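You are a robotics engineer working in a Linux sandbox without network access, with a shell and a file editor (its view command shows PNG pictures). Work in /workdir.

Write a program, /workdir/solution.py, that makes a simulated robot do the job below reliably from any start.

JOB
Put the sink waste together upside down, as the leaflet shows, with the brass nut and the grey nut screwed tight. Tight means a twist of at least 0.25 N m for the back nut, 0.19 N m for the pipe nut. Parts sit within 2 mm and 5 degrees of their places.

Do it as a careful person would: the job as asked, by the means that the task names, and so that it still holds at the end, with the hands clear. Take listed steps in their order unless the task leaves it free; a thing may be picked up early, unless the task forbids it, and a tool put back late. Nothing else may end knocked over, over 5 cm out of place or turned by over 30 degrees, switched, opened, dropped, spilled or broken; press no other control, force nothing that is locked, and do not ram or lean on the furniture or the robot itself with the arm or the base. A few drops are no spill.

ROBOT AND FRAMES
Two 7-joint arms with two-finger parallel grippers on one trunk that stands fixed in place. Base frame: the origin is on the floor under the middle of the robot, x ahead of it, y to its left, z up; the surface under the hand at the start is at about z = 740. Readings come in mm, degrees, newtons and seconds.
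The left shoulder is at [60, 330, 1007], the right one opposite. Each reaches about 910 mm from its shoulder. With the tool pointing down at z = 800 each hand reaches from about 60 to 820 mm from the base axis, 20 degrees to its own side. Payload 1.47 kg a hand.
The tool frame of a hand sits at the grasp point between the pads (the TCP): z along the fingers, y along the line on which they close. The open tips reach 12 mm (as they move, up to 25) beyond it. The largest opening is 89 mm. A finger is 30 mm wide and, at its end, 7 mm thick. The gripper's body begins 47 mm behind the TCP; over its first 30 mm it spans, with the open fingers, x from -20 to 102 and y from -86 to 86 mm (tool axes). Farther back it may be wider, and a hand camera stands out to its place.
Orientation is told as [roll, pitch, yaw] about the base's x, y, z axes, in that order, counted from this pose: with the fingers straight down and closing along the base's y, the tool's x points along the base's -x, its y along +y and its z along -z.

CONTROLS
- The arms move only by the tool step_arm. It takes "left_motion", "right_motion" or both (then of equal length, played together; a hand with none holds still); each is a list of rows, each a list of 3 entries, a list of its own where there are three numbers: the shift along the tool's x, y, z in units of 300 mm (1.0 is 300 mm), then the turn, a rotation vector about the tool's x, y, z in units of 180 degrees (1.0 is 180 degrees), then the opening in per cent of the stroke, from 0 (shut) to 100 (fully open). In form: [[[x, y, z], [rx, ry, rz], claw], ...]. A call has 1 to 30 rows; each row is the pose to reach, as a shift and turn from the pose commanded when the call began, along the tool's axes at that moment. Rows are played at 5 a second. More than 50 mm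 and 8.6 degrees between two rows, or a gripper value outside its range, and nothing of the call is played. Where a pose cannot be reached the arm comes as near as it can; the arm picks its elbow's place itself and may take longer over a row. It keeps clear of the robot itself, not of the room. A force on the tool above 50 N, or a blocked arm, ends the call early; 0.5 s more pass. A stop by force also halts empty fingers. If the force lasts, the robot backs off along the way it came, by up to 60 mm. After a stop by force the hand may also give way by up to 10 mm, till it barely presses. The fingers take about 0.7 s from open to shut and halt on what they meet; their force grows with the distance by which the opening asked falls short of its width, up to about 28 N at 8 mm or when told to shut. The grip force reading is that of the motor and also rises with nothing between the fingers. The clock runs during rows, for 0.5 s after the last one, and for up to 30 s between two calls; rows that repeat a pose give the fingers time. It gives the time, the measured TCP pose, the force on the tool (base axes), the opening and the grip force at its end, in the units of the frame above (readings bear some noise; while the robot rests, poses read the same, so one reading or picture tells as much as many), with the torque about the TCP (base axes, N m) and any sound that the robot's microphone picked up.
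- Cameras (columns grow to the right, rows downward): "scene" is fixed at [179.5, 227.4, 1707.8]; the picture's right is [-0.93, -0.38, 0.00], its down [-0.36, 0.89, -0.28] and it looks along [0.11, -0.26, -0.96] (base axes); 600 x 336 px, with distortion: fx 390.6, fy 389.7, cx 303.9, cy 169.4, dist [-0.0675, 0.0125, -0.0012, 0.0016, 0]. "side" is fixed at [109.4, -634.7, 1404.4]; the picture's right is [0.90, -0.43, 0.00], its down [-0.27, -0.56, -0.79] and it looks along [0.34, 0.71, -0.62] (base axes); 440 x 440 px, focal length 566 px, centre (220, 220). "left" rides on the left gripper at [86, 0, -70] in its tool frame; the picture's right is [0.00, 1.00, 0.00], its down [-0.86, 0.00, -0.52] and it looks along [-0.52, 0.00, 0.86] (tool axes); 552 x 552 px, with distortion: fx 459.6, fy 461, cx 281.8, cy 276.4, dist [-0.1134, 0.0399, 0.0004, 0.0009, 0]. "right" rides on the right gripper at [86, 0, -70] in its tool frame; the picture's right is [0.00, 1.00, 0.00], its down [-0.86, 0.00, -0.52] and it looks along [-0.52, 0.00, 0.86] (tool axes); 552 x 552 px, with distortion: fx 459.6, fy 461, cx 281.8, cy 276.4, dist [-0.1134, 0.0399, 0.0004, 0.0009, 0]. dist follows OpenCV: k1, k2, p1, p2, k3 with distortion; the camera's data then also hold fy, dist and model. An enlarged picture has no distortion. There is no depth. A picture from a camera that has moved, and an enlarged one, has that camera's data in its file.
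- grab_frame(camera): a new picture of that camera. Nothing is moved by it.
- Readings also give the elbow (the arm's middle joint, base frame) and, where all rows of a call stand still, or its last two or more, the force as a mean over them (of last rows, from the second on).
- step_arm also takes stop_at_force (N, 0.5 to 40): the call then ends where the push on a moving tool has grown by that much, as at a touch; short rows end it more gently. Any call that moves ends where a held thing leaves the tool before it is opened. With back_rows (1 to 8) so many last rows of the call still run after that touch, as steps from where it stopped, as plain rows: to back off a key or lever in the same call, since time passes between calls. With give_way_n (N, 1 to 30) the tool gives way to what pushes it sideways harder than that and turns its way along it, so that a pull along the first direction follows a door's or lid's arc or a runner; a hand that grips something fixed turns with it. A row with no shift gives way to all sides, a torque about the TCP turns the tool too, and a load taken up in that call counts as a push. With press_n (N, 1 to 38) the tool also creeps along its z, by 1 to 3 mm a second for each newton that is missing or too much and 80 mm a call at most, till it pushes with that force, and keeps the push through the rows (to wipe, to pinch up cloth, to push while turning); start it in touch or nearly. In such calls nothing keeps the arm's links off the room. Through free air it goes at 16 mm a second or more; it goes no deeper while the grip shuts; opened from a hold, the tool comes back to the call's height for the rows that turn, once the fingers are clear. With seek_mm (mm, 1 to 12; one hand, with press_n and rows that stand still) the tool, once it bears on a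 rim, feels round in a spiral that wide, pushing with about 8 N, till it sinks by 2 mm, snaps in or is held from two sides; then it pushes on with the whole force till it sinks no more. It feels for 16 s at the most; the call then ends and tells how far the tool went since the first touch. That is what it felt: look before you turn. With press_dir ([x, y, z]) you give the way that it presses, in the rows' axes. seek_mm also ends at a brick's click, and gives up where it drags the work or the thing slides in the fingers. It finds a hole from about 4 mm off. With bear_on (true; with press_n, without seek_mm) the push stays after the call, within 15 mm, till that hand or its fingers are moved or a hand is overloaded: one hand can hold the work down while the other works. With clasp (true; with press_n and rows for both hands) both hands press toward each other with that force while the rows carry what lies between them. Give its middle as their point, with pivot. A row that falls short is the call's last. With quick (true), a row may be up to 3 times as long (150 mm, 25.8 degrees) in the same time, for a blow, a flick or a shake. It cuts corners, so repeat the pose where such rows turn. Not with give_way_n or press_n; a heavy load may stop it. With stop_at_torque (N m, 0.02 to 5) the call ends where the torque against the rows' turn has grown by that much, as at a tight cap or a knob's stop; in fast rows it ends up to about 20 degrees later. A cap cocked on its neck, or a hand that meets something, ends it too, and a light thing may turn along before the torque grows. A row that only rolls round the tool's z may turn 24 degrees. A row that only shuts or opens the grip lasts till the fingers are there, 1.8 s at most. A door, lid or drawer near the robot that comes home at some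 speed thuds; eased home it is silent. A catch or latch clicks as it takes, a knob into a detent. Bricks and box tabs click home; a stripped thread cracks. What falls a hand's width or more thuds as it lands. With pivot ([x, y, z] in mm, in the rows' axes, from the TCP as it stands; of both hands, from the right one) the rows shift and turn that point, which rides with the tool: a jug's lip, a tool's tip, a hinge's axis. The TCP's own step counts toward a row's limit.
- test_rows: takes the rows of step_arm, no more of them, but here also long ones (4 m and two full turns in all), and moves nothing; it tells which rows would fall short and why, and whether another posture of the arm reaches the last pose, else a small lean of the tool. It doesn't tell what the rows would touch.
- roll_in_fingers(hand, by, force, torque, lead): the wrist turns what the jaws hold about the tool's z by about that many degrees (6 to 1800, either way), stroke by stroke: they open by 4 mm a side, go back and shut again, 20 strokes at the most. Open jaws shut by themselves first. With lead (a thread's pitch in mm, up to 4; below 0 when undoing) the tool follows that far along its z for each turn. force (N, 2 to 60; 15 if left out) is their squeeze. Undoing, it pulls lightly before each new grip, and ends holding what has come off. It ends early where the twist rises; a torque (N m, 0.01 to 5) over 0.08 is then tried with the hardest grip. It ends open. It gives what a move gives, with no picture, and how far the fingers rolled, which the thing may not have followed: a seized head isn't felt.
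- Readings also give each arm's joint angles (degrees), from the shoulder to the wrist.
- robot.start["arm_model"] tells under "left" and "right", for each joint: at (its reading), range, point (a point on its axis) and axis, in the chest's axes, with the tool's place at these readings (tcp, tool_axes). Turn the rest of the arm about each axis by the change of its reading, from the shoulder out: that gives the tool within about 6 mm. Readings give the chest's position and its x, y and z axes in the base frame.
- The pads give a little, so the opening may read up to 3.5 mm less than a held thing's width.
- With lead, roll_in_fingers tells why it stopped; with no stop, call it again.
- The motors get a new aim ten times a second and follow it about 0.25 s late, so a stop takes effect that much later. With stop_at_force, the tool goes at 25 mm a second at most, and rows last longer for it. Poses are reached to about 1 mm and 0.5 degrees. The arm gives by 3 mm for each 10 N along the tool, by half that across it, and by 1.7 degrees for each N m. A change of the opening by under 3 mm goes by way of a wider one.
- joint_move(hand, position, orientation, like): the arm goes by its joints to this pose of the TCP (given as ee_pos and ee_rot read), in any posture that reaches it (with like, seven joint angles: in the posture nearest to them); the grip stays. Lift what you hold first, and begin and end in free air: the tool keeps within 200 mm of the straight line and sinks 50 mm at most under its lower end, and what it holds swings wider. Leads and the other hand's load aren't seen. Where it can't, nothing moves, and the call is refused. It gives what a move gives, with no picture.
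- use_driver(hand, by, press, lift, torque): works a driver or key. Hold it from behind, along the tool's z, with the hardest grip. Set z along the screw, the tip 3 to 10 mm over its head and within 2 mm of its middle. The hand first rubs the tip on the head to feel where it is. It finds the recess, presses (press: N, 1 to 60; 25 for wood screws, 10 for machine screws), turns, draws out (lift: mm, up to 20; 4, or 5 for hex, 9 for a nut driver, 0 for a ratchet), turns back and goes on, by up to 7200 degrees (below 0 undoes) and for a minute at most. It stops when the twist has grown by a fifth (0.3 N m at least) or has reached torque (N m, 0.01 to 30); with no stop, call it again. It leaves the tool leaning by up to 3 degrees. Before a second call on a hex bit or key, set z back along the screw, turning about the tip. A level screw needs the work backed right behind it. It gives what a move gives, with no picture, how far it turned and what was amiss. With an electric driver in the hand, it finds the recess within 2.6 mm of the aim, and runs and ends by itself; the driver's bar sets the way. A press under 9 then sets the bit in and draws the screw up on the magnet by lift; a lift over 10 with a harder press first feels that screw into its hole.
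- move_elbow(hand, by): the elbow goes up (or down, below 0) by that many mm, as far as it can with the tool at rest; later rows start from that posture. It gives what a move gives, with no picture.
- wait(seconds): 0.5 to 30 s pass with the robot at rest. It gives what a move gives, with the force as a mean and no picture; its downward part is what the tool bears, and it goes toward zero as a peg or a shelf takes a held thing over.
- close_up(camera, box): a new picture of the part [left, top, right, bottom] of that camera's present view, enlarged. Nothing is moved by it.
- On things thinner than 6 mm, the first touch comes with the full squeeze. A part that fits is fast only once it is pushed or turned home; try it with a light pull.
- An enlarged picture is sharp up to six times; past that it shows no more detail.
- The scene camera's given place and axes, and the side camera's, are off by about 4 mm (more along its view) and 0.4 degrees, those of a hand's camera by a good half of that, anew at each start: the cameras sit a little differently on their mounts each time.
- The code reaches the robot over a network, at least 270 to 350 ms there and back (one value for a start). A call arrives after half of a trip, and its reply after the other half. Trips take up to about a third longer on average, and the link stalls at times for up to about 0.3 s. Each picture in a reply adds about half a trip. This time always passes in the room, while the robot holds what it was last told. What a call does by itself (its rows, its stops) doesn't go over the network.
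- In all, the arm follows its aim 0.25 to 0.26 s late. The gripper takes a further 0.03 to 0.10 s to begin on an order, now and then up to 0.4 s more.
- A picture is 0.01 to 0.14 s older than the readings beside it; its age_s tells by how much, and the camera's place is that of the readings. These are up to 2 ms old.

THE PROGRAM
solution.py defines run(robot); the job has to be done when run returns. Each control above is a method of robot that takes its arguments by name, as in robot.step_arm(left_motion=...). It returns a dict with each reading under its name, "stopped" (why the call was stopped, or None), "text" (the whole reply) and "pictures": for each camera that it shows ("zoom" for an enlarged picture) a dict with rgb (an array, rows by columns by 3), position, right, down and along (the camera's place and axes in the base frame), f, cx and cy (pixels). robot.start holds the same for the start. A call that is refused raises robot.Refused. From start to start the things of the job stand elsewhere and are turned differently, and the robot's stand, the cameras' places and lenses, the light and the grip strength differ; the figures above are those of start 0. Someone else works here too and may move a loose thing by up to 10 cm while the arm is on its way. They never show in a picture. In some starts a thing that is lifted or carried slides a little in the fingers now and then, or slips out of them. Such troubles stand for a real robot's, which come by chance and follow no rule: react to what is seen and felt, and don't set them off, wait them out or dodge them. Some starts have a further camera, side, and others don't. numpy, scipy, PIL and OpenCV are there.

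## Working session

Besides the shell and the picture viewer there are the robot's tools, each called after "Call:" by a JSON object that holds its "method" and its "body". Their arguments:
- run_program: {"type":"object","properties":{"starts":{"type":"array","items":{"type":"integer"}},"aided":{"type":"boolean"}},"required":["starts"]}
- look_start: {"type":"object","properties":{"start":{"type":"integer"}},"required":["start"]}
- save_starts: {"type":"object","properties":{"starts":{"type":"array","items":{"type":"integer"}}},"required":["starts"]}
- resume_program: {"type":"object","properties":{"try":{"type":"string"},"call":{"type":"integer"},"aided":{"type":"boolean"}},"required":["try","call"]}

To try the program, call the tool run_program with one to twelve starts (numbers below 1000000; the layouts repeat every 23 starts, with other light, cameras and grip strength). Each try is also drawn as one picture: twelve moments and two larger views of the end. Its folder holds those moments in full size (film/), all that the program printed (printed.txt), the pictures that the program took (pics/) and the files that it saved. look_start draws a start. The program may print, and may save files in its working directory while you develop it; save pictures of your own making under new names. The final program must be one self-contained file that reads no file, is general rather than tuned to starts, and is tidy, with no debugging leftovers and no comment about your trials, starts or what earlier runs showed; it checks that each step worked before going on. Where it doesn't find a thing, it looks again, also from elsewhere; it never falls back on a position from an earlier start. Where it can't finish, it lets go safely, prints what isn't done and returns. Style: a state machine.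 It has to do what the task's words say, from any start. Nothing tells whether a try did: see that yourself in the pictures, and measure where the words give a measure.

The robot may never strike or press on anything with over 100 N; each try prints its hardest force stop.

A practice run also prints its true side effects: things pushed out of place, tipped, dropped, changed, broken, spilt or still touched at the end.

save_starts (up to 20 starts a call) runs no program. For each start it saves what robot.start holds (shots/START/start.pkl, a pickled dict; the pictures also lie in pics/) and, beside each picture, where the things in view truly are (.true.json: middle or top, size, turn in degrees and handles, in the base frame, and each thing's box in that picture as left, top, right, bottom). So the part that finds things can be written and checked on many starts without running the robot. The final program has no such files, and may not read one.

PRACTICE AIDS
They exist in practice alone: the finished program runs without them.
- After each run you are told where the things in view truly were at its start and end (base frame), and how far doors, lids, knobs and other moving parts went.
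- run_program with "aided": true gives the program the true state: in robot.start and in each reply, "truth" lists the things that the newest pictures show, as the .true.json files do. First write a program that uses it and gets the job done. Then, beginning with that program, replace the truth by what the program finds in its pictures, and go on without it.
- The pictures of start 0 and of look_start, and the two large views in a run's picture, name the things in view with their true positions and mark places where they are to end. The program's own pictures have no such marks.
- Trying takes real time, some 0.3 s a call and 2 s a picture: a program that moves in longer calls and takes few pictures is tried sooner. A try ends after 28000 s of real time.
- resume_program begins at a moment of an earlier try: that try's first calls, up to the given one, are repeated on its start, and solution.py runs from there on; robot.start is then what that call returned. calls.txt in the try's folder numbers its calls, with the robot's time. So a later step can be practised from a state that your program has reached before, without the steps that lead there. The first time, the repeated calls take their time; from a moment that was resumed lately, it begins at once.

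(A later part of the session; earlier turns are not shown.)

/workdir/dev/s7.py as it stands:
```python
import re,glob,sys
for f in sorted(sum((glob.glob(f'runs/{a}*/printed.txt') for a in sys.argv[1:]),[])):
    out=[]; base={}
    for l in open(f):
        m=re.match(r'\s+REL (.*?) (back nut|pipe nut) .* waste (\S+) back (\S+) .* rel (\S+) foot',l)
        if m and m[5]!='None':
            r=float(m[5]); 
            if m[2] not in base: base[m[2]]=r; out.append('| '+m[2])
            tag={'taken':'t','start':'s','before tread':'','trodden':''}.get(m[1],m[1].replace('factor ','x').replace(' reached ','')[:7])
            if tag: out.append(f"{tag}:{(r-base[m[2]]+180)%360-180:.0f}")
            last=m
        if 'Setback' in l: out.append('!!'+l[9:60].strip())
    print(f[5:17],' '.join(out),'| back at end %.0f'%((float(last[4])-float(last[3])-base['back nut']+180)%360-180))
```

Call:
{"method": "run_program", "body": {"starts": [176,177,181,184,186,191]}}

```text
start 176: the program ran to its end; ended at 181 s after 96 calls; force stops 0; side effects: none; picture: runs/044_start176/film.png
truly, at the start (base frame, mm): rubber washer middle [430.0, 175.0, 758.0], turned -90.0 degrees; fibre washer middle [335.0, 175.0, 758.0], turned -90.0 degrees; collar seal middle [230.0, 217.0, 747.0], turned -97.0 degrees; tail pipe middle [478.0, -79.0, 795.0], turned 74.0 degrees; trap nut middle [459.0, -166.0, 758.0], turned -169.0 degrees; cone seal middle [268.0, -73.0, 752.0], turned 1.0 degrees; back nut middle [264.0, 53.0, 753.0], turned -174.0 degrees; pipe nut middle [237.0, -232.0, 753.0], turned -8.0 degrees; teal cloth middle [383.0, 334.0, 758.0]; sink waste middle [380.0, -10.0, 771.0], turned -90.0 degrees; parts board middle [380.0, -10.0,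 748.0], turned -90.0 degrees; leaflet middle [636.0, -29.0, 873.0], turned -90.0 degrees; orange towel middle [624.0, 346.0, 760.0]
truly, at the end (base frame, mm): rubber washer middle [379.0, -10.0, 753.0], turned -90.0 degrees; fibre washer middle [380.0, -8.0, 758.0], turned -105.0 degrees; collar seal middle [230.0, 217.0, 747.0], turned -97.0 degrees; tail pipe middle [478.0, -79.0, 795.0], turned 74.0 degrees; trap nut middle [459.0, -166.0, 758.0], turned -169.0 degrees; cone seal middle [268.0, -73.0, 752.0], turned 1.0 degrees; back nut middle [264.0, 53.0, 753.0], turned -174.0 degrees; pipe nut middle [237.0, -232.0, 753.0], turned -8.0 degrees; sink waste middle [380.0, -9.0, 771.0], turned -90.0 degrees; parts board middle [380.0, -10.0, 748.0], turned -90.0 degrees; leaflet middle [636.0, -29.0, 873.0], turned -90.0 degrees; teal cloth middle [383.0, 334.0, 758.0]; linen tray middle [480.0, -390.0, 763.0], turned -90.0 degrees; orange towel middle [624.0, 346.0, 760.0]
                                                                                                                                                                                                                                                                                                                                                                                                                                                                                                                                                                                                                                                                                                                                                                                                                                                                                                                                                                                                                                                                                                                                                                                                                                                                                                                                                                                                                                                     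                                                                                                                                                                                                                                                                                                                                                                                                                                                                                                                                                                                                                                                                                                                                                                                                                                                                                                                                                                                                                                                                                                                  
END t 180.8 stack 3 tight 0

start 177: the program ran to its end; ended at 186 s after 95 calls; force stops 0; side effects: none; picture: runs/044_start177/film.png
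truly, at the start (base frame, mm): rubber washer middle [480.0, 175.0, 758.0], turned -90.0 degrees; fibre washer middle [385.0, 175.0, 758.0], turned -90.0 degrees; collar seal middle [543.0, -109.0, 752.0], turned -134.0 degrees; tail pipe middle [338.0, -220.0, 795.0], turned 149.0 degrees; trap nut middle [509.0, -204.0, 758.0], turned 83.0 degrees; cone seal middle [295.0, -45.0, 747.0], turned 9.0 degrees; back nut middle [475.0, 87.0, 755.0], turned -90.0 degrees; pipe nut middle [337.0, -123.0, 761.0], turned 28.0 degrees; sink waste middle [430.0, -10.0, 771.0], turned -90.0 degrees; parts board middle [430.0, -10.0, 748.0], turned -90.0 degrees; linen tray middle [530.0, -390.0, 763.0], turned -90.0 degrees; leaflet middle [726.0, -37.0, 873.0], turned -97.0 degrees; teal cloth middle [433.0, 334.0, 758.0]
truly, at the end (base frame, mm): rubber washer middle [431.0, -11.0, 753.0], turned -90.0 degrees; fibre washer middle [430.0, -9.0, 758.0], turned -135.0 degrees; collar seal middle [543.0, -109.0, 752.0], turned -134.0 degrees; tail pipe middle [338.0, -220.0, 795.0], turned 149.0 degrees; trap nut middle [509.0, -204.0, 758.0], turned 83.0 degrees; cone seal middle [295.0, -45.0, 747.0], turned 9.0 degrees; back nut middle [475.0, 87.0, 755.0], turned -90.0 degrees; pipe nut middle [337.0, -123.0, 761.0], turned 28.0 degrees; sink waste middle [430.0, -10.0, 771.0], turned -90.0 degrees; parts board middle [430.0, -10.0, 748.0], turned -90.0 degrees; leaflet middle [726.0, -37.0, 873.0], turned -97.0 degrees; teal cloth middle [433.0, 334.0, 758.0]; linen tray middle [530.0, -390.0, 763.0], turned -90.0 degrees; orange towel middle [674.0, 346.0, 760.0]
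                                                                                                                                                                                                                                                                                                                                                                                                                                                                                                                                                                                                                                                                                                                                                                                                                                                                                                                                                                                                                                                                                                                                                                                                                                                                                                                                                                                                                                                                                                                                                                                                                                                                                                                                                                                                                                                                                                                                                                                                                                                                                                                                                                                                                                                                                                                                                                                                                                                                                                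                                                                       
END t 185.7 stack 3 tight 0

start 181: the program ran to its end; ended at 186 s after 93 calls; force stops 0; side effects: none; picture: runs/044_start181/film.png
truly, at the start (base frame, mm): rubber washer middle [580.0, 125.0, 758.0], turned -90.0 degrees; fibre washer middle [485.0, 125.0, 758.0], turned -90.0 degrees; collar seal middle [447.0, -120.0, 755.0], turned -140.0 degrees; tail pipe middle [607.0, -228.0, 795.0], turned -126.0 degrees; trap nut middle [638.0, -41.0, 756.0], turned -5.0 degrees; cone seal middle [388.0, -186.0, 747.0], turned 176.0 degrees; back nut middle [575.0, 37.0, 755.0], turned -90.0 degrees; pipe nut middle [433.0, -30.0, 761.0], turned -153.0 degrees; teal cloth middle [533.0, 284.0, 758.0]; sink waste middle [530.0, -60.0, 771.0], turned -90.0 degrees; parts board middle [530.0, -60.0, 748.0], turned -90.0 degrees; orange towel middle [774.0, 296.0, 760.0]
truly, at the end (base frame, mm): rubber washer middle [530.0, -60.0, 753.0], turned -120.0 degrees; fibre washer middle [530.0, -60.0, 758.0], turned -75.0 degrees; collar seal middle [447.0, -120.0, 755.0], turned -140.0 degrees; tail pipe middle [607.0, -228.0, 795.0], turned -126.0 degrees; trap nut middle [638.0, -41.0, 756.0], turned -5.0 degrees; cone seal middle [388.0, -186.0, 747.0], turned 176.0 degrees; back nut middle [575.0, 37.0, 755.0], turned -90.0 degrees; pipe nut middle [433.0, -30.0, 761.0], turned -153.0 degrees; sink waste middle [530.0, -60.0, 771.0], turned -90.0 degrees; parts board middle [530.0, -60.0, 748.0], turned -90.0 degrees; leaflet middle [828.0, -67.0, 873.0], turned -93.0 degrees; teal cloth middle [533.0, 284.0, 758.0]; linen tray middle [630.0, -440.0,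 763.0], turned -90.0 degrees
                                                                                                                                                                                                                                                                                                                                                                                                                                                                                                                                                                                                                                                                                                                                                                                                                                                                                                                                                                                                                                                                                                                                                                                                                                                                                                                                                                                                                                                                                                                                                                                                                                                                                                                                                                                                                                                                                                                                                                                                                                                                                                                                                                                                                                                                                                                                                                                                                                                                  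                                                                                                     
END t 185.8 stack 3 tight 0

start 184: the program ran to its end; ended at 181 s after 93 calls; force stops 0; side effects: none; picture: runs/044_start184/film.png
truly, at the start (base frame, mm): rubber washer middle [430.0, 175.0, 758.0], turned -90.0 degrees; fibre washer middle [335.0, 175.0, 758.0], turned -90.0 degrees; collar seal middle [236.0, 165.0, 747.0], turned 45.0 degrees; tail pipe middle [373.0, -180.0, 795.0], turned 45.0 degrees; trap nut middle [247.0, -183.0, 750.0], turned -47.0 degrees; cone seal middle [321.0, 93.0, 755.0], turned 125.0 degrees; back nut middle [425.0, 87.0, 755.0], turned -90.0 degrees; pipe nut middle [479.0, -26.0, 761.0], turned 149.0 degrees; teal cloth middle [383.0, 334.0, 758.0]; orange towel middle [624.0, 346.0, 760.0]; sink waste middle [380.0, -10.0, 771.0], turned -90.0 degrees; parts board middle [380.0, -10.0, 748.0], turned -90.0 degrees; leaflet middle [667.0, -12.0, 873.0], turned -91.0 degrees; linen tray middle [480.0, -390.0, 763.0], turned -90.0 degrees
truly, at the end (base frame, mm): rubber washer middle [380.0, -10.0, 753.0], turned -90.0 degrees; fibre washer middle [380.0, -9.0, 758.0], turned -135.0 degrees; collar seal middle [236.0, 165.0, 747.0], turned 45.0 degrees; tail pipe middle [373.0, -180.0, 795.0], turned 45.0 degrees; trap nut middle [247.0, -183.0, 750.0], turned -47.0 degrees; cone seal middle [321.0, 93.0, 755.0], turned 125.0 degrees; back nut middle [425.0, 87.0, 755.0], turned -90.0 degrees; pipe nut middle [479.0, -26.0, 761.0], turned 149.0 degrees; sink waste middle [380.0, -10.0, 771.0], turned -90.0 degrees; parts board middle [380.0, -10.0, 748.0], turned -90.0 degrees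; leaflet middle [667.0, -12.0, 873.0], turned -91.0 degrees; teal cloth middle [383.0, 334.0, 758.0]; linen tray middle [480.0, -390.0, 763.0], turned -90.0 degrees; orange towel middle [624.0, 346.0, 760.0]
                                                                                                                                                                                                                                                                                                                                                                                                                                                                                                                                                                                                                                                                                                                                                                                                                                                                                                                                                                                                                                                                                                                                                                                                                                                                                                                                                                                                                                                                                                                                                                                                                                                                                                                                                                                                                                                                                                                                                                                                                                                                                                                                                                                                                                                                               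                                                                                                                                                                                                                                                                                        
END t 180.5 stack 3 tight 0

start 186: the program ran to its end; ended at 175 s after 91 calls; force stops 0; side effects: none; picture: runs/044_start186/film.png
truly, at the start (base frame, mm): rubber washer middle [430.0, 175.0, 758.0], turned -90.0 degrees; fibre washer middle [335.0, 175.0, 758.0], turned -90.0 degrees; collar seal middle [271.0, -95.0, 752.0], turned -78.0 degrees; tail pipe middle [529.0, -9.0, 758.0], turned -109.0 degrees; trap nut middle [359.0, -148.0, 758.0], turned 119.0 degrees; cone seal middle [238.0, -210.0, 747.0], turned -89.0 degrees; back nut middle [425.0, 87.0, 755.0], turned -90.0 degrees; pipe nut middle [273.0, 31.0, 759.0], turned 21.0 degrees; teal cloth middle [383.0, 334.0, 758.0]; sink waste middle [380.0, -10.0, 771.0], turned -90.0 degrees; parts board middle [380.0, -10.0, 748.0], turned -90.0 degrees; orange towel middle [624.0, 346.0, 760.0]; linen tray middle [480.0, -390.0, 763.0], turned -90.0 degrees; leaflet middle [680.0, -9.0, 873.0], turned -80.0 degrees
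truly, at the end (base frame, mm): rubber washer middle [380.0, -10.0, 753.0], turned -135.0 degrees; fibre washer middle [380.0, -10.0, 758.0], turned -135.0 degrees; collar seal middle [271.0, -96.0, 753.0], turned -79.0 degrees; tail pipe middle [529.0, -9.0, 758.0], turned -109.0 degrees; trap nut middle [359.0, -148.0, 758.0], turned 119.0 degrees; cone seal middle [238.0, -210.0, 747.0], turned -89.0 degrees; back nut middle [425.0, 87.0, 755.0], turned -90.0 degrees; pipe nut middle [273.0, 31.0, 759.0], turned 21.0 degrees; sink waste middle [380.0, -10.0, 771.0], turned -90.0 degrees; parts board middle [380.0, -10.0, 748.0], turned -90.0 degrees; leaflet middle [680.0, -9.0, 873.0], turned -80.0 degrees; teal cloth middle [383.0, 334.0, 758.0]; linen tray middle [480.0, -390.0, 763.0], turned -90.0 degrees; orange towel middle [624.0, 346.0, 760.0]
                                                                                                                                                                                                                                                                                                                                                                                                                                                                                                                                                                                                                                                                                                                                                                                                                                                                                                                                                                                                                                                                                                                                                                                                                                                                                                                                                                                                                                                                                                                                                                                        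                                                                                                                                                                                                                                                                                                                                                                                                                                                                                                                                                                                                                                                                                                                                                                                                                                                                                                                                                                               
END t 174.0 stack 3 tight 0

start 191: the program ran to its end; ended at 171 s after 88 calls; force stops 0; side effects: none; picture: runs/044_start191/film.png
truly, at the start (base frame, mm): rubber washer middle [480.0, 225.0, 758.0], turned -90.0 degrees; fibre washer middle [385.0, 225.0, 758.0], turned -90.0 degrees; collar seal middle [344.0, 125.0, 755.0], turned 178.0 degrees; tail pipe middle [268.0, -50.0, 758.0], turned 95.0 degrees; trap nut middle [522.0, -163.0, 758.0], turned 131.0 degrees; cone seal middle [433.0, -79.0, 755.0], turned -74.0 degrees; back nut middle [535.0, 93.0, 755.0], turned 177.0 degrees; pipe nut middle [308.0, -122.0, 757.0], turned -177.0 degrees; sink waste middle [430.0, 40.0, 771.0], turned -90.0 degrees; parts board middle [430.0, 40.0, 748.0], turned -90.0 degrees; leaflet middle [696.0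, 17.0, 873.0], turned -93.0 degrees; teal cloth middle [433.0, 384.0, 758.0]; linen tray middle [530.0, -340.0, 763.0], turned -90.0 degrees; orange towel middle [674.0, 396.0, 760.0]
truly, at the end (base frame, mm): rubber washer middle [431.0, 40.0, 753.0], turned -90.0 degrees; fibre washer middle [430.0, 40.0, 758.0], turned -135.0 degrees; collar seal middle [344.0, 125.0, 755.0], turned 178.0 degrees; tail pipe middle [268.0, -50.0, 758.0], turned 95.0 degrees; trap nut middle [522.0, -163.0, 758.0], turned 131.0 degrees; cone seal middle [433.0, -79.0, 755.0], turned -74.0 degrees; back nut middle [535.0, 93.0, 755.0], turned 177.0 degrees; pipe nut middle [308.0, -122.0, 757.0], turned -177.0 degrees; sink waste middle [430.0, 40.0, 771.0], turned -90.0 degrees; parts board middle [430.0, 40.0, 748.0], turned -90.0 degrees; leaflet middle [696.0, 17.0, 873.0], turned -93.0 degrees; divider middle [440.0, -500.0, 774.0], turned 0.0 degrees; divider middle [440.0, -545.0, 774.0], turned 0.0 degrees; divider middle [440.0, -590.0, 774.0], turned 0.0 degrees; slotted block middle [440.0, -545.0, 749.0], turned 0.0 degrees; teal cloth middle [433.0, 384.0, 758.0]
                                                                                                                                                                                                                                                                                                                                                                                                                                                                                                                                                                                                                                                                                                                                                                                                                                                                                                                                                                                                                                                                                                                                                                                                                                                           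                                                                                                                                                                                                                                                                                                                                                                                                                                                                                                                                                                                                                                                                                                                                                                                                                                                                                                                                                                                                                                                                                                                                                                                                                                                                                                            
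END t 169.9 stack 3 tight 0
```

```bash
cd /workdir && for d in runs/044*; do echo $d; grep -A3 "PICK fibre" $d/printed.txt | sed 's/-\?[0-9]*:inf //g' | cut -c1-260; done
```

```text
runs/044_start176
PICK fibre washer right yaw -90 slant 0 tips 1.3 cost 6.7 [334.9 175.2 756.1] board [381.1 -39.4 747.5] 180.0 [101. 208.]
PICKTAB   -2 -0:7.9 15:8.3 30:8.1 45:7.5 135:7.5 150:8.1 165:8.3 180:7.9 -165:8.3 -150:8.1 -135:7.5 -45:7.5 -30:8.1 -15:8.3
PICKTAB   0 -0:8.9 15:9.0 30:9.0 45:8.3 135:8.3 150:9.0 165:9.0 180:8.9 -165:9.0 -150:9.0 -135:8.3 -45:8.3 -30:9.0 -15:9.0
PICKTAB   1.3 -0:9.8 15:9.8 30:9.8 45:9.3 60:9.2 75:7.2 90:4.9 105:7.2 120:9.2 135:9.3 150:9.8 165:9.8 180:9.8 -165:9.8 -150:9.8 -135:9.3 -120:9.2 -105:7.2 -90:4.9 -75:7.2 -60:9.2 -45:9.3 -30:9.8 -15:9.8
runs/044_start177
PICK fibre washer right yaw -90 slant 0 tips 1.3 cost 6.5 [385.8 175.2 756.1] board [431.8 -39.6 747.8] 0.0 [101. 208.]
PICKTAB   -2 -0:8.0 15:8.3 30:8.1 45:7.6 135:7.6 150:8.1 165:8.3 180:8.0 -165:8.3 -150:8.1 -135:7.6 -45:7.6 -30:8.1 -15:8.3
PICKTAB   0 -0:9.0 15:9.1 30:9.1 45:8.3 135:8.3 150:9.1 165:9.1 180:9.0 -165:9.1 -150:9.1 -135:8.3 -45:8.3 -30:9.1 -15:9.1
PICKTAB   1.3 -0:9.9 15:9.9 30:9.9 45:9.3 60:9.2 75:7.2 90:4.9 105:7.2 120:9.2 135:9.3 150:9.9 165:9.9 180:9.9 -165:9.9 -150:9.9 -135:9.3 -120:9.2 -105:7.2 -90:4.9 -75:7.2 -60:9.2 -45:9.3 -30:9.9 -15:9.9
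runs/044_start181
PICK fibre washer left yaw 90 slant 0 tips 1.3 cost 5.5 [485.4 125.  756.3] board [532.6 -89.9 747.6] 0.0 [100. 208.]
PICKTAB   -2 -0:8.0 15:8.4 30:8.1 45:7.5 135:7.5 150:8.1 165:8.4 180:8.0 -165:8.4 -150:8.1 -135:7.5 -45:7.5 -30:8.1 -15:8.4
PICKTAB   0 -0:9.0 15:9.0 30:9.0 45:8.3 135:8.3 150:9.0 165:9.0 180:9.0 -165:9.0 -150:9.0 -135:8.3 -45:8.3 -30:9.0 -15:9.0
PICKTAB   1.3 -0:9.8 15:9.8 30:9.8 45:9.3 60:9.2 75:7.2 90:4.9 105:7.2 120:9.2 135:9.3 150:9.8 165:9.8 180:9.8 -165:9.8 -150:9.8 -135:9.3 -120:9.2 -105:7.2 -90:4.9 -75:7.2 -60:9.2 -45:9.3 -30:9.8 -15:9.8
--
PICK fibre washer left yaw 45 slant 0 tips -2.0 cost 8.2 [485.6 125.3 755.8] board [532.6 -89.9 747.6] 0.0 [100. 208.]
PICKTAB   -2 -0:8.0 15:8.4 30:8.2 45:7.6 135:7.6 150:8.2 165:8.4 180:8.0 -165:8.4 -150:8.2 -135:7.6 -45:7.6 -30:8.2 -15:8.4
PICKTAB   0 -0:9.0 15:9.1 30:9.1 45:8.4 135:8.4 150:9.1 165:9.1 180:9.0 -165:9.1 -150:9.1 -135:8.4 -45:8.4 -30:9.1 -15:9.1
PICKTAB   1.3 -0:9.9 15:9.9 30:9.9 45:9.4 135:9.4 150:9.9 165:9.9 180:9.9 -165:9.9 -150:9.9 -135:9.4 -45:9.4 -30:9.9 -15:9.9
runs/044_start184
PICK fibre washer right yaw -90 slant 0 tips 1.3 cost 6.9 [334.  176.3 756.6] board [380.3 -39.3 747.9] 180.0 [101. 208.]
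PICKTAB   -2 -0:9.5 15:9.2 30:8.2 45:7.5 135:7.5 150:9.7 165:9.4 180:9.5 -165:9.2 -150:8.2 -135:7.5 -45:7.5 -30:9.7 -15:9.4
PICKTAB   0 -0:10.4 15:9.9 30:9.0 45:8.4 135:8.4 150:10.5 165:10.1 180:10.4 -165:9.9 -150:9.0 -135:8.4 -45:8.4 -30:10.5 -15:10.1
PICKTAB   1.3 -0:11.2 15:10.7 30:9.8 45:9.4 60:9.4 75:7.4 90:5.0 105:7.4 120:9.4 135:9.4 150:11.3 165:10.9 180:11.2 -165:10.7 -150:9.8 -135:9.4 -120:9.4 -105:7.4 -90:5.0 -75:7.4 -60:9.4 -45:9.4 -30:11.3 -15:10.9
runs/044_start186
PICK fibre washer right yaw -90 slant 0 tips 1.3 cost 6.8 [334.6 174.3 755.8] board [381.  -41.6 747.6] 180.0 [101. 209.]
PICKTAB   -2 -0:8.0 15:8.4 30:8.1 45:7.6 135:7.6 150:8.1 165:8.4 180:8.0 -165:8.4 -150:8.1 -135:7.6 -45:7.6 -30:8.1 -15:8.4
PICKTAB   0 -0:9.0 15:9.1 30:9.1 45:8.3 135:8.3 150:9.1 165:9.1 180:9.0 -165:9.1 -150:9.1 -135:8.3 -45:8.3 -30:9.1 -15:9.1
PICKTAB   1.3 -0:9.9 15:9.9 30:9.9 45:9.3 60:9.2 75:7.2 90:4.9 105:7.2 120:9.2 135:9.3 150:9.9 165:9.9 180:9.9 -165:9.9 -150:9.9 -135:9.3 -120:9.2 -105:7.2 -90:4.9 -75:7.2 -60:9.2 -45:9.3 -30:9.9 -15:9.9
runs/044_start191
PICK fibre washer left yaw 135 slant 10 tips -4.7 cost 1.0 [385.8 225.6 756.1] board [431.6  41.7 747.6] 180.0 [101. 239.]
PICKTAB   -2 -0:0.6 15:0.8 30:0.6 45:0.0 135:0.0 150:0.6 165:0.8 180:0.6 -165:0.8 -150:0.6 -135:0.0 -45:0.0 -30:0.6 -15:0.8
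PICKTAB   0 -0:1.5 15:1.8 30:1.3 45:1.0 135:1.0 150:1.3 165:1.8 180:1.5 -165:1.8 -150:1.3 -135:1.0 -45:1.0 -30:1.3 -15:1.8
PICKTAB   1.3 -0:2.5 15:2.8 30:2.3 45:2.0 60:2.8 75:2.8 90:2.8 105:2.8 120:2.8 135:2.0 150:2.3 165:2.8 180:2.5 -165:2.8 -150:2.3 -135:2.0 -120:2.8 -105:2.8 -90:2.8 -75:2.8 -60:2.8 -45:2.0 -30:2.3 -15:2.8
```

```bash
cd /workdir && cat src/c_vision.py | sed -n 1,400p
```

```text
# ---------------------------------------------------------------- pictures

class View:
    """A picture from a hand's camera, with the pose of the camera and of the fingers before it."""

    def __init__(self, picture, hand, gap, mount):
        self.rgb = picture['rgb']
        self.tones = np.sqrt(self.rgb.astype(np.float32) + 4) * 16
        axes = Rotation.from_matrix(np.c_[picture['right'], picture['down'], picture['along']]).as_matrix()
        self.camera = hand @ mount @ hand.inverse() @ Pose(np.array(picture['position'], float), axes)
        self.hand, self.fingers = hand, finger_boxes(gap)
        self.focal = np.array([picture['f'], picture.get('fy', picture['f'])], float)
        self.centre = np.array([picture['cx'], picture['cy']], float)
        self.distortion = picture.get('dist', np.zeros(5))
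        self.plans = {}

    def moved(self, hand, gap):
        """The same camera with the hand elsewhere, for telling what it would see."""
        view = copy.copy(self)
        view.camera, view.hand, view.fingers = hand @ self.hand.inverse() @ self.camera, hand, finger_boxes(gap)
        return view

    @property
    def eye(self):
        return self.camera.p

    def rays(self, pixels):
        flat_pixels = (np.array(pixels) - self.centre) / self.focal
        ideal = cv2.undistortPoints(flat_pixels[:, None], np.eye(3), np.array(self.distortion, float))[:, 0]
        return unit(np.c_[ideal, np.ones(len(ideal))] @ self.camera.R.T)

    def project(self, points):
        q = self.camera.to_local(points)
        x, y = np.moveaxis(q[..., :2] / np.maximum(q[..., 2:], 1.0), -1, 0)
        k1, k2, p1, p2, k3 = self.distortion
        r2 = np.minimum(x * x + y * y, 1.5)
        gain = 1 + r2 * (k1 + r2 * (k2 + r2 * k3))
        return np.stack([x * gain + 2 * p1 * x * y + p2 * (r2 + 2 * x * x),
                         y * gain + p1 * (r2 + 2 * y * y) + 2 * p2 * x * y], -1) * self.focal + self.centre

    def scale(self, point):
        """Pixels per mm at a point."""
        return self.focal[0] / max(self.camera.to_local(point)[2], 20.0)

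    def shows(self, points, others=()):
        """Which points are in the picture and hidden neither by the fingers nor by the other parts."""
        pixels = self.project(points)
        seen = ((pixels > 2) & (pixels < np.array(self.rgb.shape[1::-1]) - 3)).all(-1)
        eye = self.hand.to_local(self.eye)
        rays = self.hand.to_local(points) - eye + 1e-6
        pace = np.moveaxis(1 / rays, -1, 0).astype(np.float32)
        for low, high in self.fingers:
            a, b = ([side * k for side, k in zip((corner - eye).tolist(), pace)] for corner in (low - 0.8, high + 0.8))
            seen &= np.minimum(a, b).max(0) > np.minimum(np.maximum(a, b).min(0), 1.0)
        for part, pose in others:
            seen[seen] = ~part.hides(pose.to_local(points[seen]), pose.to_local(self.eye))
        return seen

    def sample(self, image, pixels):
        pixels = pixels.astype(np.float32)
        return cv2.remap(image, pixels[..., 0], pixels[..., 1], cv2.INTER_LINEAR, borderMode=cv2.BORDER_REPLICATE)

    def plan(self, level):
        """The picture laid on the level plane at that height, in cells of 2 mm.

        Gives the cells' places, their colours, which of them are seen and the edges in 8 directions.
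        """
        if level not in self.plans:
            drop = self.eye[2] - level
            middle = self.eye + self.camera.z * drop / max(-self.camera.z[2], 0.5)
            steps = np.arange(-2 * int(0.4 * drop + 25), 2 * int(0.4 * drop + 25))
            grid = np.dstack(np.meshgrid(middle[0] + steps, middle[1] + steps, [level])).astype(np.float32)
            pixels = self.project(grid)
            blur = max(0.4 * self.scale(middle), 0.3)
            tones = cv2.GaussianBlur(self.sample(cv2.GaussianBlur(self.tones, None, blur), pixels), None, 0.6)
            dx, dy = (cv2.Sobel(tones, cv2.CV_32F, k, 1 - k, scale=0.125) for k in (1, 0))
            xx, yy, xy = (dx * dx).sum(2), (dy * dy).sum(2), (dx * dy).sum(2)
            weight = 1 / (xx + yy + 36)
            cells = grid[::2, ::2]
            seen = self.shows(cells)
            edges = []
            for twice in np.arange(8) * np.pi / 4:
                along = ((yy - xx) * np.cos(twice) - 2 * xy * np.sin(twice)) * weight
                edges.append(cv2.dilate(np.maximum(along, 0).astype(np.float32) ** 3, np.ones((3, 3)))[::2, ::2] * seen)
            edges = np.array(edges)
            self.plans[level] = cells, self.sample(self.rgb, pixels[::2, ::2]), seen, edges - np.roll(edges, 4, 0) / 2
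        return self.plans[level]


def shades(rgb):
    r, g, b = np.moveaxis(np.log(rgb.astype(np.float32) + 6), -1, 0)
    return np.stack([r - g, b - g, np.maximum(np.maximum(r, g), b)], -1)


def likeness(part, rgb):
    """From 0 to 1: how well these colours suit the part."""
    return 1 / (1 + ((((shades(rgb) - part.colour[0]) / part.colour[1]) ** 2).sum(-1) / 2) ** 2)


def measure(view, part, pose, span, others):
    """Looks across each edge of the part for edges in the picture, up to span mm away.

    Gives their offsets in mm, their strengths, the change of offset with a shift of each point,
    the points, and their places and directions in the picture.
    """
    points, tangents, _ = part.sketch(pose, view.eye)
    seen = view.shows(points, others)
    points, tangents = points[seen], tangents[seen]
    if len(points) < 20:
        return None
    scale, pixels = view.scale(part.middle(pose)), view.project(points)
    along = unit(view.project(points + 0.1 * tangents) - pixels)
    normal = along[:, ::-1] * [-1, 1]
    step = 0.5 if span * scale < 12 else 1.0
    reach = np.ceil(span * scale / step) + 4
    offsets = np.arange(-reach, reach + 1) * step
    lines = pixels[:, None] + offsets[:, None] * normal[:, None]
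    profile = sum(view.sample(view.tones, lines + k * scale * along[:, None]) for k in (-0.6, -0.2, 0.2, 0.6)) / 4
    profile = cv2.GaussianBlur(profile, (5, 1), 0.5 / step, sigmaY=0.01)
    slope = np.linalg.norm(profile[:, 2:] - profile[:, :-2], axis=2) / (2 * step)
    before, here, after = slope[:, :-2], slope[:, 1:-1], slope[:, 2:]
    peak = (here > before) & (here >= after)
    where = (offsets[2:-2] + peak * step / 2 * (before - after) / np.minimum(before - 2 * here + after, -1e-6)) / scale
    strength = peak * here ** 2 / (here ** 2 + 25)
    best = np.argsort(-strength, axis=1)[:, :6]
    change = np.stack([((view.project(points + 0.1 * e) - pixels) * normal).sum(1) for e in np.eye(3)], 1)
    return (np.take_along_axis(where, best, 1), np.take_along_axis(strength, best, 1), change / (0.1 * scale),
            points, pixels / scale, along)


def all_round(support, places, along):
    """The mean support that edges have in a picture; less if one half of them lacks it.

    Edges that fall on the same place or run the same way count for less.
    """
    sector = (np.round(np.arctan2(along[:, 1], along[:, 0]) * 6 / np.pi) % 6).astype(int)
    _, cell, crowd = np.unique(np.round(places / 2) @ [1, 1000], return_inverse=True, return_counts=True)
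    weight = 1 / np.sqrt(np.bincount(sector)[sector]) / crowd[cell]
    halves = (places - np.average(places, 0, weight)) @ ring(1, 12)[:, :2].T > 0
    return min(np.average(support, 0, weight), 2 * (support * weight @ halves / (weight @ halves + 1e-9)).min())


# What a fit may change: the place on the level, the height as well, or the tilt as well.
SLIDING, RISING, TILTING = 2, 3, 5


def fit(view, part, pose, spans, others, freedom):
    """Moves the part until its edges lie on those of the picture. Gives the pose and a score from 0 to 1."""
    for span in spans:
        found = measure(view, part, pose, span, others)
        if not found:
            return pose, 0.0
        where, strength, change, points, places, along = found
        middle = part.middle(pose)
        tilts = np.cross(points - middle, change) @ pose.R[:, :2] / 25
        jacobian = np.c_[change, tilts] * (np.arange(5) < freedom)
        damping = np.eye(5) * len(points) * 1e-4 * span ** 3
        move = np.zeros(5)
        for sigma in np.geomspace(span / 2, max(0.15, span / 8), 12):
            error = where - (jacobian @ move)[:, None]
            weight = strength * np.exp(-0.5 * (error / sigma) ** 2)
            normal = (jacobian.T * weight.sum(1)) @ jacobian + damping
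            move += np.linalg.solve(normal, jacobian.T @ (weight * error).sum(1) - damping @ move)
        pose = part.centred(middle + move[:3], turn(np.degrees(pose.R[:, :2] @ move[3:] / 25)) @ pose.z)
    sigma = max(0.25, 0.6 / view.scale(middle))
    return pose, all_round((strength * np.exp(-0.5 * (error / sigma) ** 2)).max(1), places, along)


def colour_match(view, part, pose, others):
    """From 0 to 1: how well the colours where the part is in sight suit it."""
    faces = part.sketch(pose, view.eye)[2]
    faces = faces[view.shows(faces, others)]
    return likeness(part, view.sample(view.rgb, view.project(faces)[None])).mean() if len(faces) else 0.0


def in_sight(view, part, pose, others=()):
    """The share of the part's near side that a picture shows."""
    return view.shows(part.sketch(pose, view.eye)[2], others).mean()


def leaning(*tilts):
    """Axes all round, for pairs of a tilt and a count."""
    return [turn(vector) @ UP for tilt, count in tilts for vector in ring(tilt, count)]


STANDING = leaning((0, 1))
PROPPED = leaning((0, 1), (13, 6), (26, 12))
STEEP = leaning((56, 24), (42, 18), (70, 24))
LYING = leaning((93, 48))
OVERTURNED = [-axis for axis in PROPPED]


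def search(view, part, axes, ground, count, region=lambda point: True, possible=lambda pose: True):
    """The poses in a picture that look most like the part resting with one of these axes."""
    rise = -part.lowest(part.centred(np.zeros(3), axes[0]))
    level = 5 * round((ground + rise) / 5)
    cells, rgb, seen, edges = view.plan(level)
    size, rim, colour = int(np.clip(750 / rise, 16, 40)), 45, likeness(part, rgb) * seen
    layers = np.concatenate([edges / 90, colour[None] / 60]).astype(np.float32)
    layers = np.pad(layers, ((0, 0), (rim, rim + size), (rim, rim + size)))
    windows = np.lib.stride_tricks.sliding_window_view(layers, (size, size), (1, 2))
    busy = cv2.blur(np.maximum(edges, 0).max(0), (35, 35)) * cv2.blur(colour, (35, 35))
    hits, chosen = [], []
    for i, j in product(range(0, len(cells), size), repeat=2):
        middle = cells[i, j] + [size, size, 0]
        if busy[i:i + size, j:j + size].max() < 0.004 or not region(middle):
            continue
        for axis in axes:
            points, tangents, faces = part.sketch(part.centred(middle, axis), view.eye)
            rays = np.vstack([spread(points, 90), spread(faces, 40), spread(points + tangents, 90)]) - view.eye
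            marks = (view.eye + rays * (level - view.eye[2]) / rays[:, 2:] - middle)[:, :2]
            run = marks[130:] - marks[:90]
            layer = np.r_[np.round(np.arctan2(run[:, 1], run[:, 0]) * 8 / np.pi).astype(int) % 8, [8] * 40]
            dj, di = np.clip(np.round(marks[:130] / 2), -rim, rim).astype(int).T + rim
            score = windows[layer, i + di, j + dj].sum(0)
            down, right = np.unravel_index(score.argmax(), score.shape)
            hits.append((score.max(), cells[i, j] + [2 * right, 2 * down, 0], axis))
    for score, middle, axis in sorted(hits, key=lambda hit: -hit[0]):
        if len(chosen) == count or score < 0.3:
            break
        pose = part.centred(middle, axis)
        if all(np.linalg.norm(middle - part.middle(other)) > 12 for other in chosen) and possible(pose):
            chosen.append(pose)
    return chosen


def solve_mount(sightings):
    """The small shift and turn of a hand's camera that brings its sightings of one point together.

    Each sighting is a pose of the hand and the point as seen from there. Gives the correction,
    in the tool's frame, the point, and the largest miss across the line of sight that is left.
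    """
    rows, values = [np.c_[np.diag([0.02] * 3 + [10.0] * 3), np.zeros((6, 3))]], [np.zeros(6)]
    for hand, point in sightings:
        sight = hand.to_local(point) - CAMERA.p
        weight = swing(UP, hand.R @ sight).T * [[1], [1], [0.08]]
        rows.append(weight @ np.c_[hand.R, hand.R @ np.cross(np.eye(3), sight).T, -np.eye(3)])
        values.append(-weight @ point)
    rows, values = np.vstack(rows), np.concatenate(values)
    x = np.linalg.lstsq(rows, values, rcond=None)[0]
    R = turn(np.degrees(x[3:6]))
    return Pose(CAMERA.p + x[:3] - R @ CAMERA.p, R), x[6:], np.abs(rows @ x - values)[6:].max()


LIKELY, SEEN, CLEAR, SHARP = 0.25, 0.4, 0.6, 0.72

Sighting = namedtuple('Sighting', 'pose score')
Block = namedtuple('Block', 'top half')


def judge(view, part, pose, spans, others, freedom):
    """Fits the part if the picture takes in enough of it; the score is for edges and colour together."""
    if in_sight(view, part, pose) < 0.5:
        return Sighting(pose, 0.0)
    pose, score = fit(view, part, pose, spans, others, freedom)
    return Sighting(pose, score * min(1.0, colour_match(view, part, pose, others) / 0.5))


def best(sightings):
    return max(sightings, key=lambda sighting: sighting.score, default=Sighting(None, 0.0))


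def best_of(view, part, poses, others=(), freedom=TILTING):
    """The best fit that can be had from these rough poses."""
    freedom = min(freedom, RISING) if part is WASTE else freedom
    tries = sorted((judge(view, part, pose, (4, 2.5), others, freedom) for pose in poses), key=lambda one: -one.score)
    return best(judge(view, part, one.pose, (2, 1.5, 1), others, freedom) for one in tries[:3] if one.score > 0.1)


def refine(view, part, pose, others=(), rounds=3):
    """Fits from near a pose. While the fit is poor it tries other tilts, then other distances too."""
    level = abs(pose.z[2]) < 0.6
    rest = unit(flat(pose.z)) if level else UP * np.sign(pose.z[2])
    axes = [rest] + [swing(UP, rest) @ axis for axis in leaning((5 if part is PIPE else 18, 6 * (part is not WASTE)))]
    sight = unit(part.middle(pose) - view.eye)
    ends = [rest, -rest] if level else [rest]
    found = best_of(view, part, [pose] + [part.centred(part.middle(pose), end) for end in ends], others)
    if rounds > 1 and found.score < SHARP:
        start, pivot = found.pose or pose, part.height * (0.5 if level else pose.z[2] > 0)
        poses = [Pose.along(start.p + (start.z - axis) * pivot, axis) for axis in axes]
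        found = best([found, best_of(view, part, poses, others)])
    if rounds > 2 and found.score < CLEAR:
        poses = [part.centred(part.middle(pose) + sight * far, axis) for axis in axes for far in (-7, 0, 7)]
        found = best([found, best_of(view, part, poses, others)])
    return found


def triangulate(a, b):
    """Points of the room that two pictures both show."""
    sift = cv2.SIFT_create()
    (marks_a, codes_a), (marks_b, codes_b) = (sift.detectAndCompute(view.rgb.max(2), None) for view in (a, b))
    if min(len(marks_a), len(marks_b)) < 10:
        return np.zeros((0, 3))
    pairs = [m for m, n in cv2.BFMatcher().knnMatch(codes_a, codes_b, k=2) if m.distance < 0.75 * n.distance]
    if not pairs:
        return np.zeros((0, 3))
    u, v = a.rays([marks_a[m.queryIdx].pt for m in pairs]), b.rays([marks_b[m.trainIdx].pt for m in pairs])
    normal, base = np.cross(u, v), b.eye - a.eye
    depth = (np.cross(base, v) * normal).sum(1) / np.maximum((normal ** 2).sum(1), 1e-9)
    return (a.eye + u * depth[:, None])[(np.abs(unit(normal) @ base) < 3) & (depth > 100) & (depth < 700)]


def plane_through(points, eye):
    """The plane on which most of the points lie, with its z toward the eye, or None."""
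    if len(points) < 25:
        return None
    triples = points[np.random.default_rng(0).integers(len(points), size=(400, 3))]
    on = max((np.abs((points - p) @ (unit(cross(q - p, r - p)) + 1e-9)) < 2 for p, q, r in triples
              if np.linalg.norm(cross(q - p, r - p)) > 100), key=np.sum, default=[])
    if np.sum(on) < 25:
        return None
    middle = points[on].mean(0)
    normal = np.linalg.svd(points[on] - middle)[2][2]
    return Pose.along(middle, normal * np.sign(normal @ (eye - middle)))


def board_round(foot, views):
    """The middle, the axes and the half sizes of the plain rectangle on which the waste stands."""
    plans = [view.plan(round(foot[2]))[:3] for view in views]
    places = np.vstack([cells[seen] for cells, _, seen in plans])[:, :2] - foot[:2]
    hues = np.vstack([shades(rgb[seen])[:, :2] for _, rgb, seen in plans])
    hue = np.median(hues[np.abs(np.hypot(*places.T) - 55) < 10], axis=0)
    alike, seen = np.zeros((2, 500, 500))
    cell = tuple(np.clip(np.round(places / 2).astype(int) + 250, 0, 499).T)
    np.add.at(alike, cell, np.linalg.norm(hues - hue, axis=1) < 0.17)
    np.add.at(seen, cell, 1)
    mask = cv2.morphologyEx((alike > 0.5 * seen).astype(np.uint8), cv2.MORPH_OPEN, np.ones((12, 12)))
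    _, labels, sizes, _ = cv2.connectedComponentsWithStats(mask)
    if len(sizes) < 2:
        return None
    inside = (np.argwhere(labels == 1 + sizes[1:, 4].argmax()) - 250.5) * 2
    middle, sides, angle = cv2.minAreaRect(inside.astype(np.float32))
    axes = turn(UP * (angle + 90 * (sides[0] > sides[1])))
    return Block(Pose(foot + np.r_[middle, 0], axes), np.sort(sides) / 2 + 1)
```

```bash
cd /workdir && cat dev/s6.py; python dev/s6.py 0.50 040 | cut -c1-200; python dev/s7.py 043 | cut -c1-220; grep -il "crack" runs/*/printed.txt | head; grep -oh "torque=[0-9.]*" runs/*/printed.txt | sort | uniq -c
```

```text
import re,glob,sys
import numpy as np
pat=re.compile(r'\s+(\w) step_(\d+) t([\d.]+) (\[.*?\]) (\[.*?\]) F (\[.*?\]) T (\[.*?\]) g (\S+) (\S+) q \[.*?\] (STOP\d+)?')
for f in sorted(sum((glob.glob(f'runs/{a}*/printed.txt') for a in sys.argv[2:]),[])):
    prev=None; nut=None
    for l in open(f):
        m=re.match(r'\s+SEE v\d+ (tail pipe|sink waste) \S+ \[(.*?)\]',l)
        if m: nut=np.array(m[2].split(),float)
        m=pat.match(l)
        if not m: continue
        cur=[np.array(eval(m[i])) for i in (4,5,6,7)]
        if 'torque='+sys.argv[1] in l:
            print(f[5:17].ljust(12),m[1],'off',(prev[0]-nut)[:2].round(0),'z',prev[0][2],'yaw %4.0f'%prev[1][2],'F0',prev[2].round(0),'T0',prev[3],'| %4.1f'%(prev[1][2]-cur[1][2]),m[10] or '','F',cur[2].round(0),'Tz',cur[3][2],'g',m[8],m[9])
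        prev=cur
040_start176 r off [0. 1.] z 783.4 yaw  -30 F0 [-2. -4. 38.] T0 [ 0.   -0.02  0.01] | 10.5 STOP6 F [-0. -1.  1.] Tz -0.01 g 61.7 28.0
040_start177 r off [-0. -0.] z 783.4 yaw  -30 F0 [-1. -1. 37.] T0 [-0.07  0.02  0.04] | 29.0  F [-1. -1. 36.] Tz 0.48 g 61.9 21.9
040_start178 r off [0. 0.] z 783.4 yaw  -20 F0 [-2. -2. 38.] T0 [-0.42  0.16 -0.05] | 24.7 STOP11 F [ 0. -0. -0.] Tz 0.0 g 61.8 27.7
040_start179 r off [0. 1.] z 783.5 yaw  -40 F0 [-2. -1. 35.] T0 [-0.41  0.49  0.02] | 29.2  F [-0. -3. 37.] Tz 0.51 g 61.1 25.4
040_start180 l off [0. 1.] z 783.5 yaw -110 F0 [-2.  1. 38.] T0 [ 0.07  0.1  -0.01] |  6.7 STOP4 F [-0.  1.  2.] Tz -0.01 g 61.9 28.1
040_start181 r off [0. 1.] z 783.4 yaw  -40 F0 [-3. -1. 38.] T0 [0.06 0.1  0.15] | 14.2 STOP6 F [-1. -1.  2.] Tz 0.05 g 61.8 24.0
040_start182 l off [ 0. -0.] z 783.4 yaw -110 F0 [-0. -0. 38.] T0 [ 0.02  0.03 -0.06] | 28.8  F [ 1.  1. 40.] Tz 0.43 g 61.6 28.0
040_start183 r off [ 0. -0.] z 783.4 yaw  -30 F0 [-2. -3. 36.] T0 [-0.02 -0.04  0.17] | 28.9  F [ 0.  1. 34.] Tz 0.35 g 61.5 27.8
040_start184 r off [0. 0.] z 783.6 yaw  -30 F0 [-2. -2. 37.] T0 [-0.57  0.4   0.12] | 20.3 STOP10 F [-1. -2.  6.] Tz 0.03 g 61.0 27.8
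040_start186 r off [1. 0.] z 783.6 yaw  -30 F0 [-2. -4. 39.] T0 [ 0.07 -0.09 -0.05] | 29.3  F [ 2.  2. 33.] Tz 0.11 g 61.2 27.8
040_start190 r off [0. 1.] z 783.4 yaw    0 F0 [-2. -2. 37.] T0 [ 0.17  0.11 -0.04] |  5.4 STOP3 F [ 0. -1.  1.] Tz -0.03 g 62.0 21.0
040_start191 r off [0. 0.] z 783.6 yaw  -30 F0 [-2. -2. 35.] T0 [ 0.6  -0.39  0.02] | 29.3  F [ 0.  0. 33.] Tz 0.27 g 61.3 23.6
043_start141 !!the fingers did not close on the fibre washer | back nut t:0 s:0 x2True:-5 x1.25Tr:-6 | pipe nut t:0 s:14 x2True:0 x1.25Tr:0 | back at end -5
043_start143 | back nut t:0 s:-2 x2True:-5 x1.25Tr:-5 | pipe nut t:0 s:11 x2True:-1 x1.25Tr:0 | back at end -5
043_start154 !!moving the rubber washer: stopped in row 11 (left h | back nut t:0 s:1 !!moving the hand: stopped in row 3 (right hand): the t:1 s:1 x2False:-6 x1.25Tr:-6 | pipe nut t:0 s:11 x2True:1 x1.25Tr:0 | back at e
043_start158 !!the fingers did not close on the back nut | back nut t:0 s:-2 x2False:-7 x1.25Tr:-7 | pipe nut t:0 s:13 x2True:1 x1.25Tr:1 | back at end -7
043_start162 !!the fingers did not close on the fibre washer | back nut t:0 s:0 x2True:-4 x1.25Tr:-4 | pipe nut t:0 s:12 x2True:-1 x1.25Tr:0 | back at end -4
043_start166 | back nut t:0 s:0 x2False:-7 x1.25Tr:-8 | pipe nut t:0 s:15 x2True:0 x1.25Tr:0 | back at end -7
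   2884 torque=0.10
     88 torque=0.24
     12 torque=0.25
     10 torque=0.30
    110 torque=0.31
     49 torque=0.33
      2 torque=0.36
     88 torque=0.38
     49 torque=0.40
      2 torque=0.42
    111 torque=0.50
      1 torque=0.76
```

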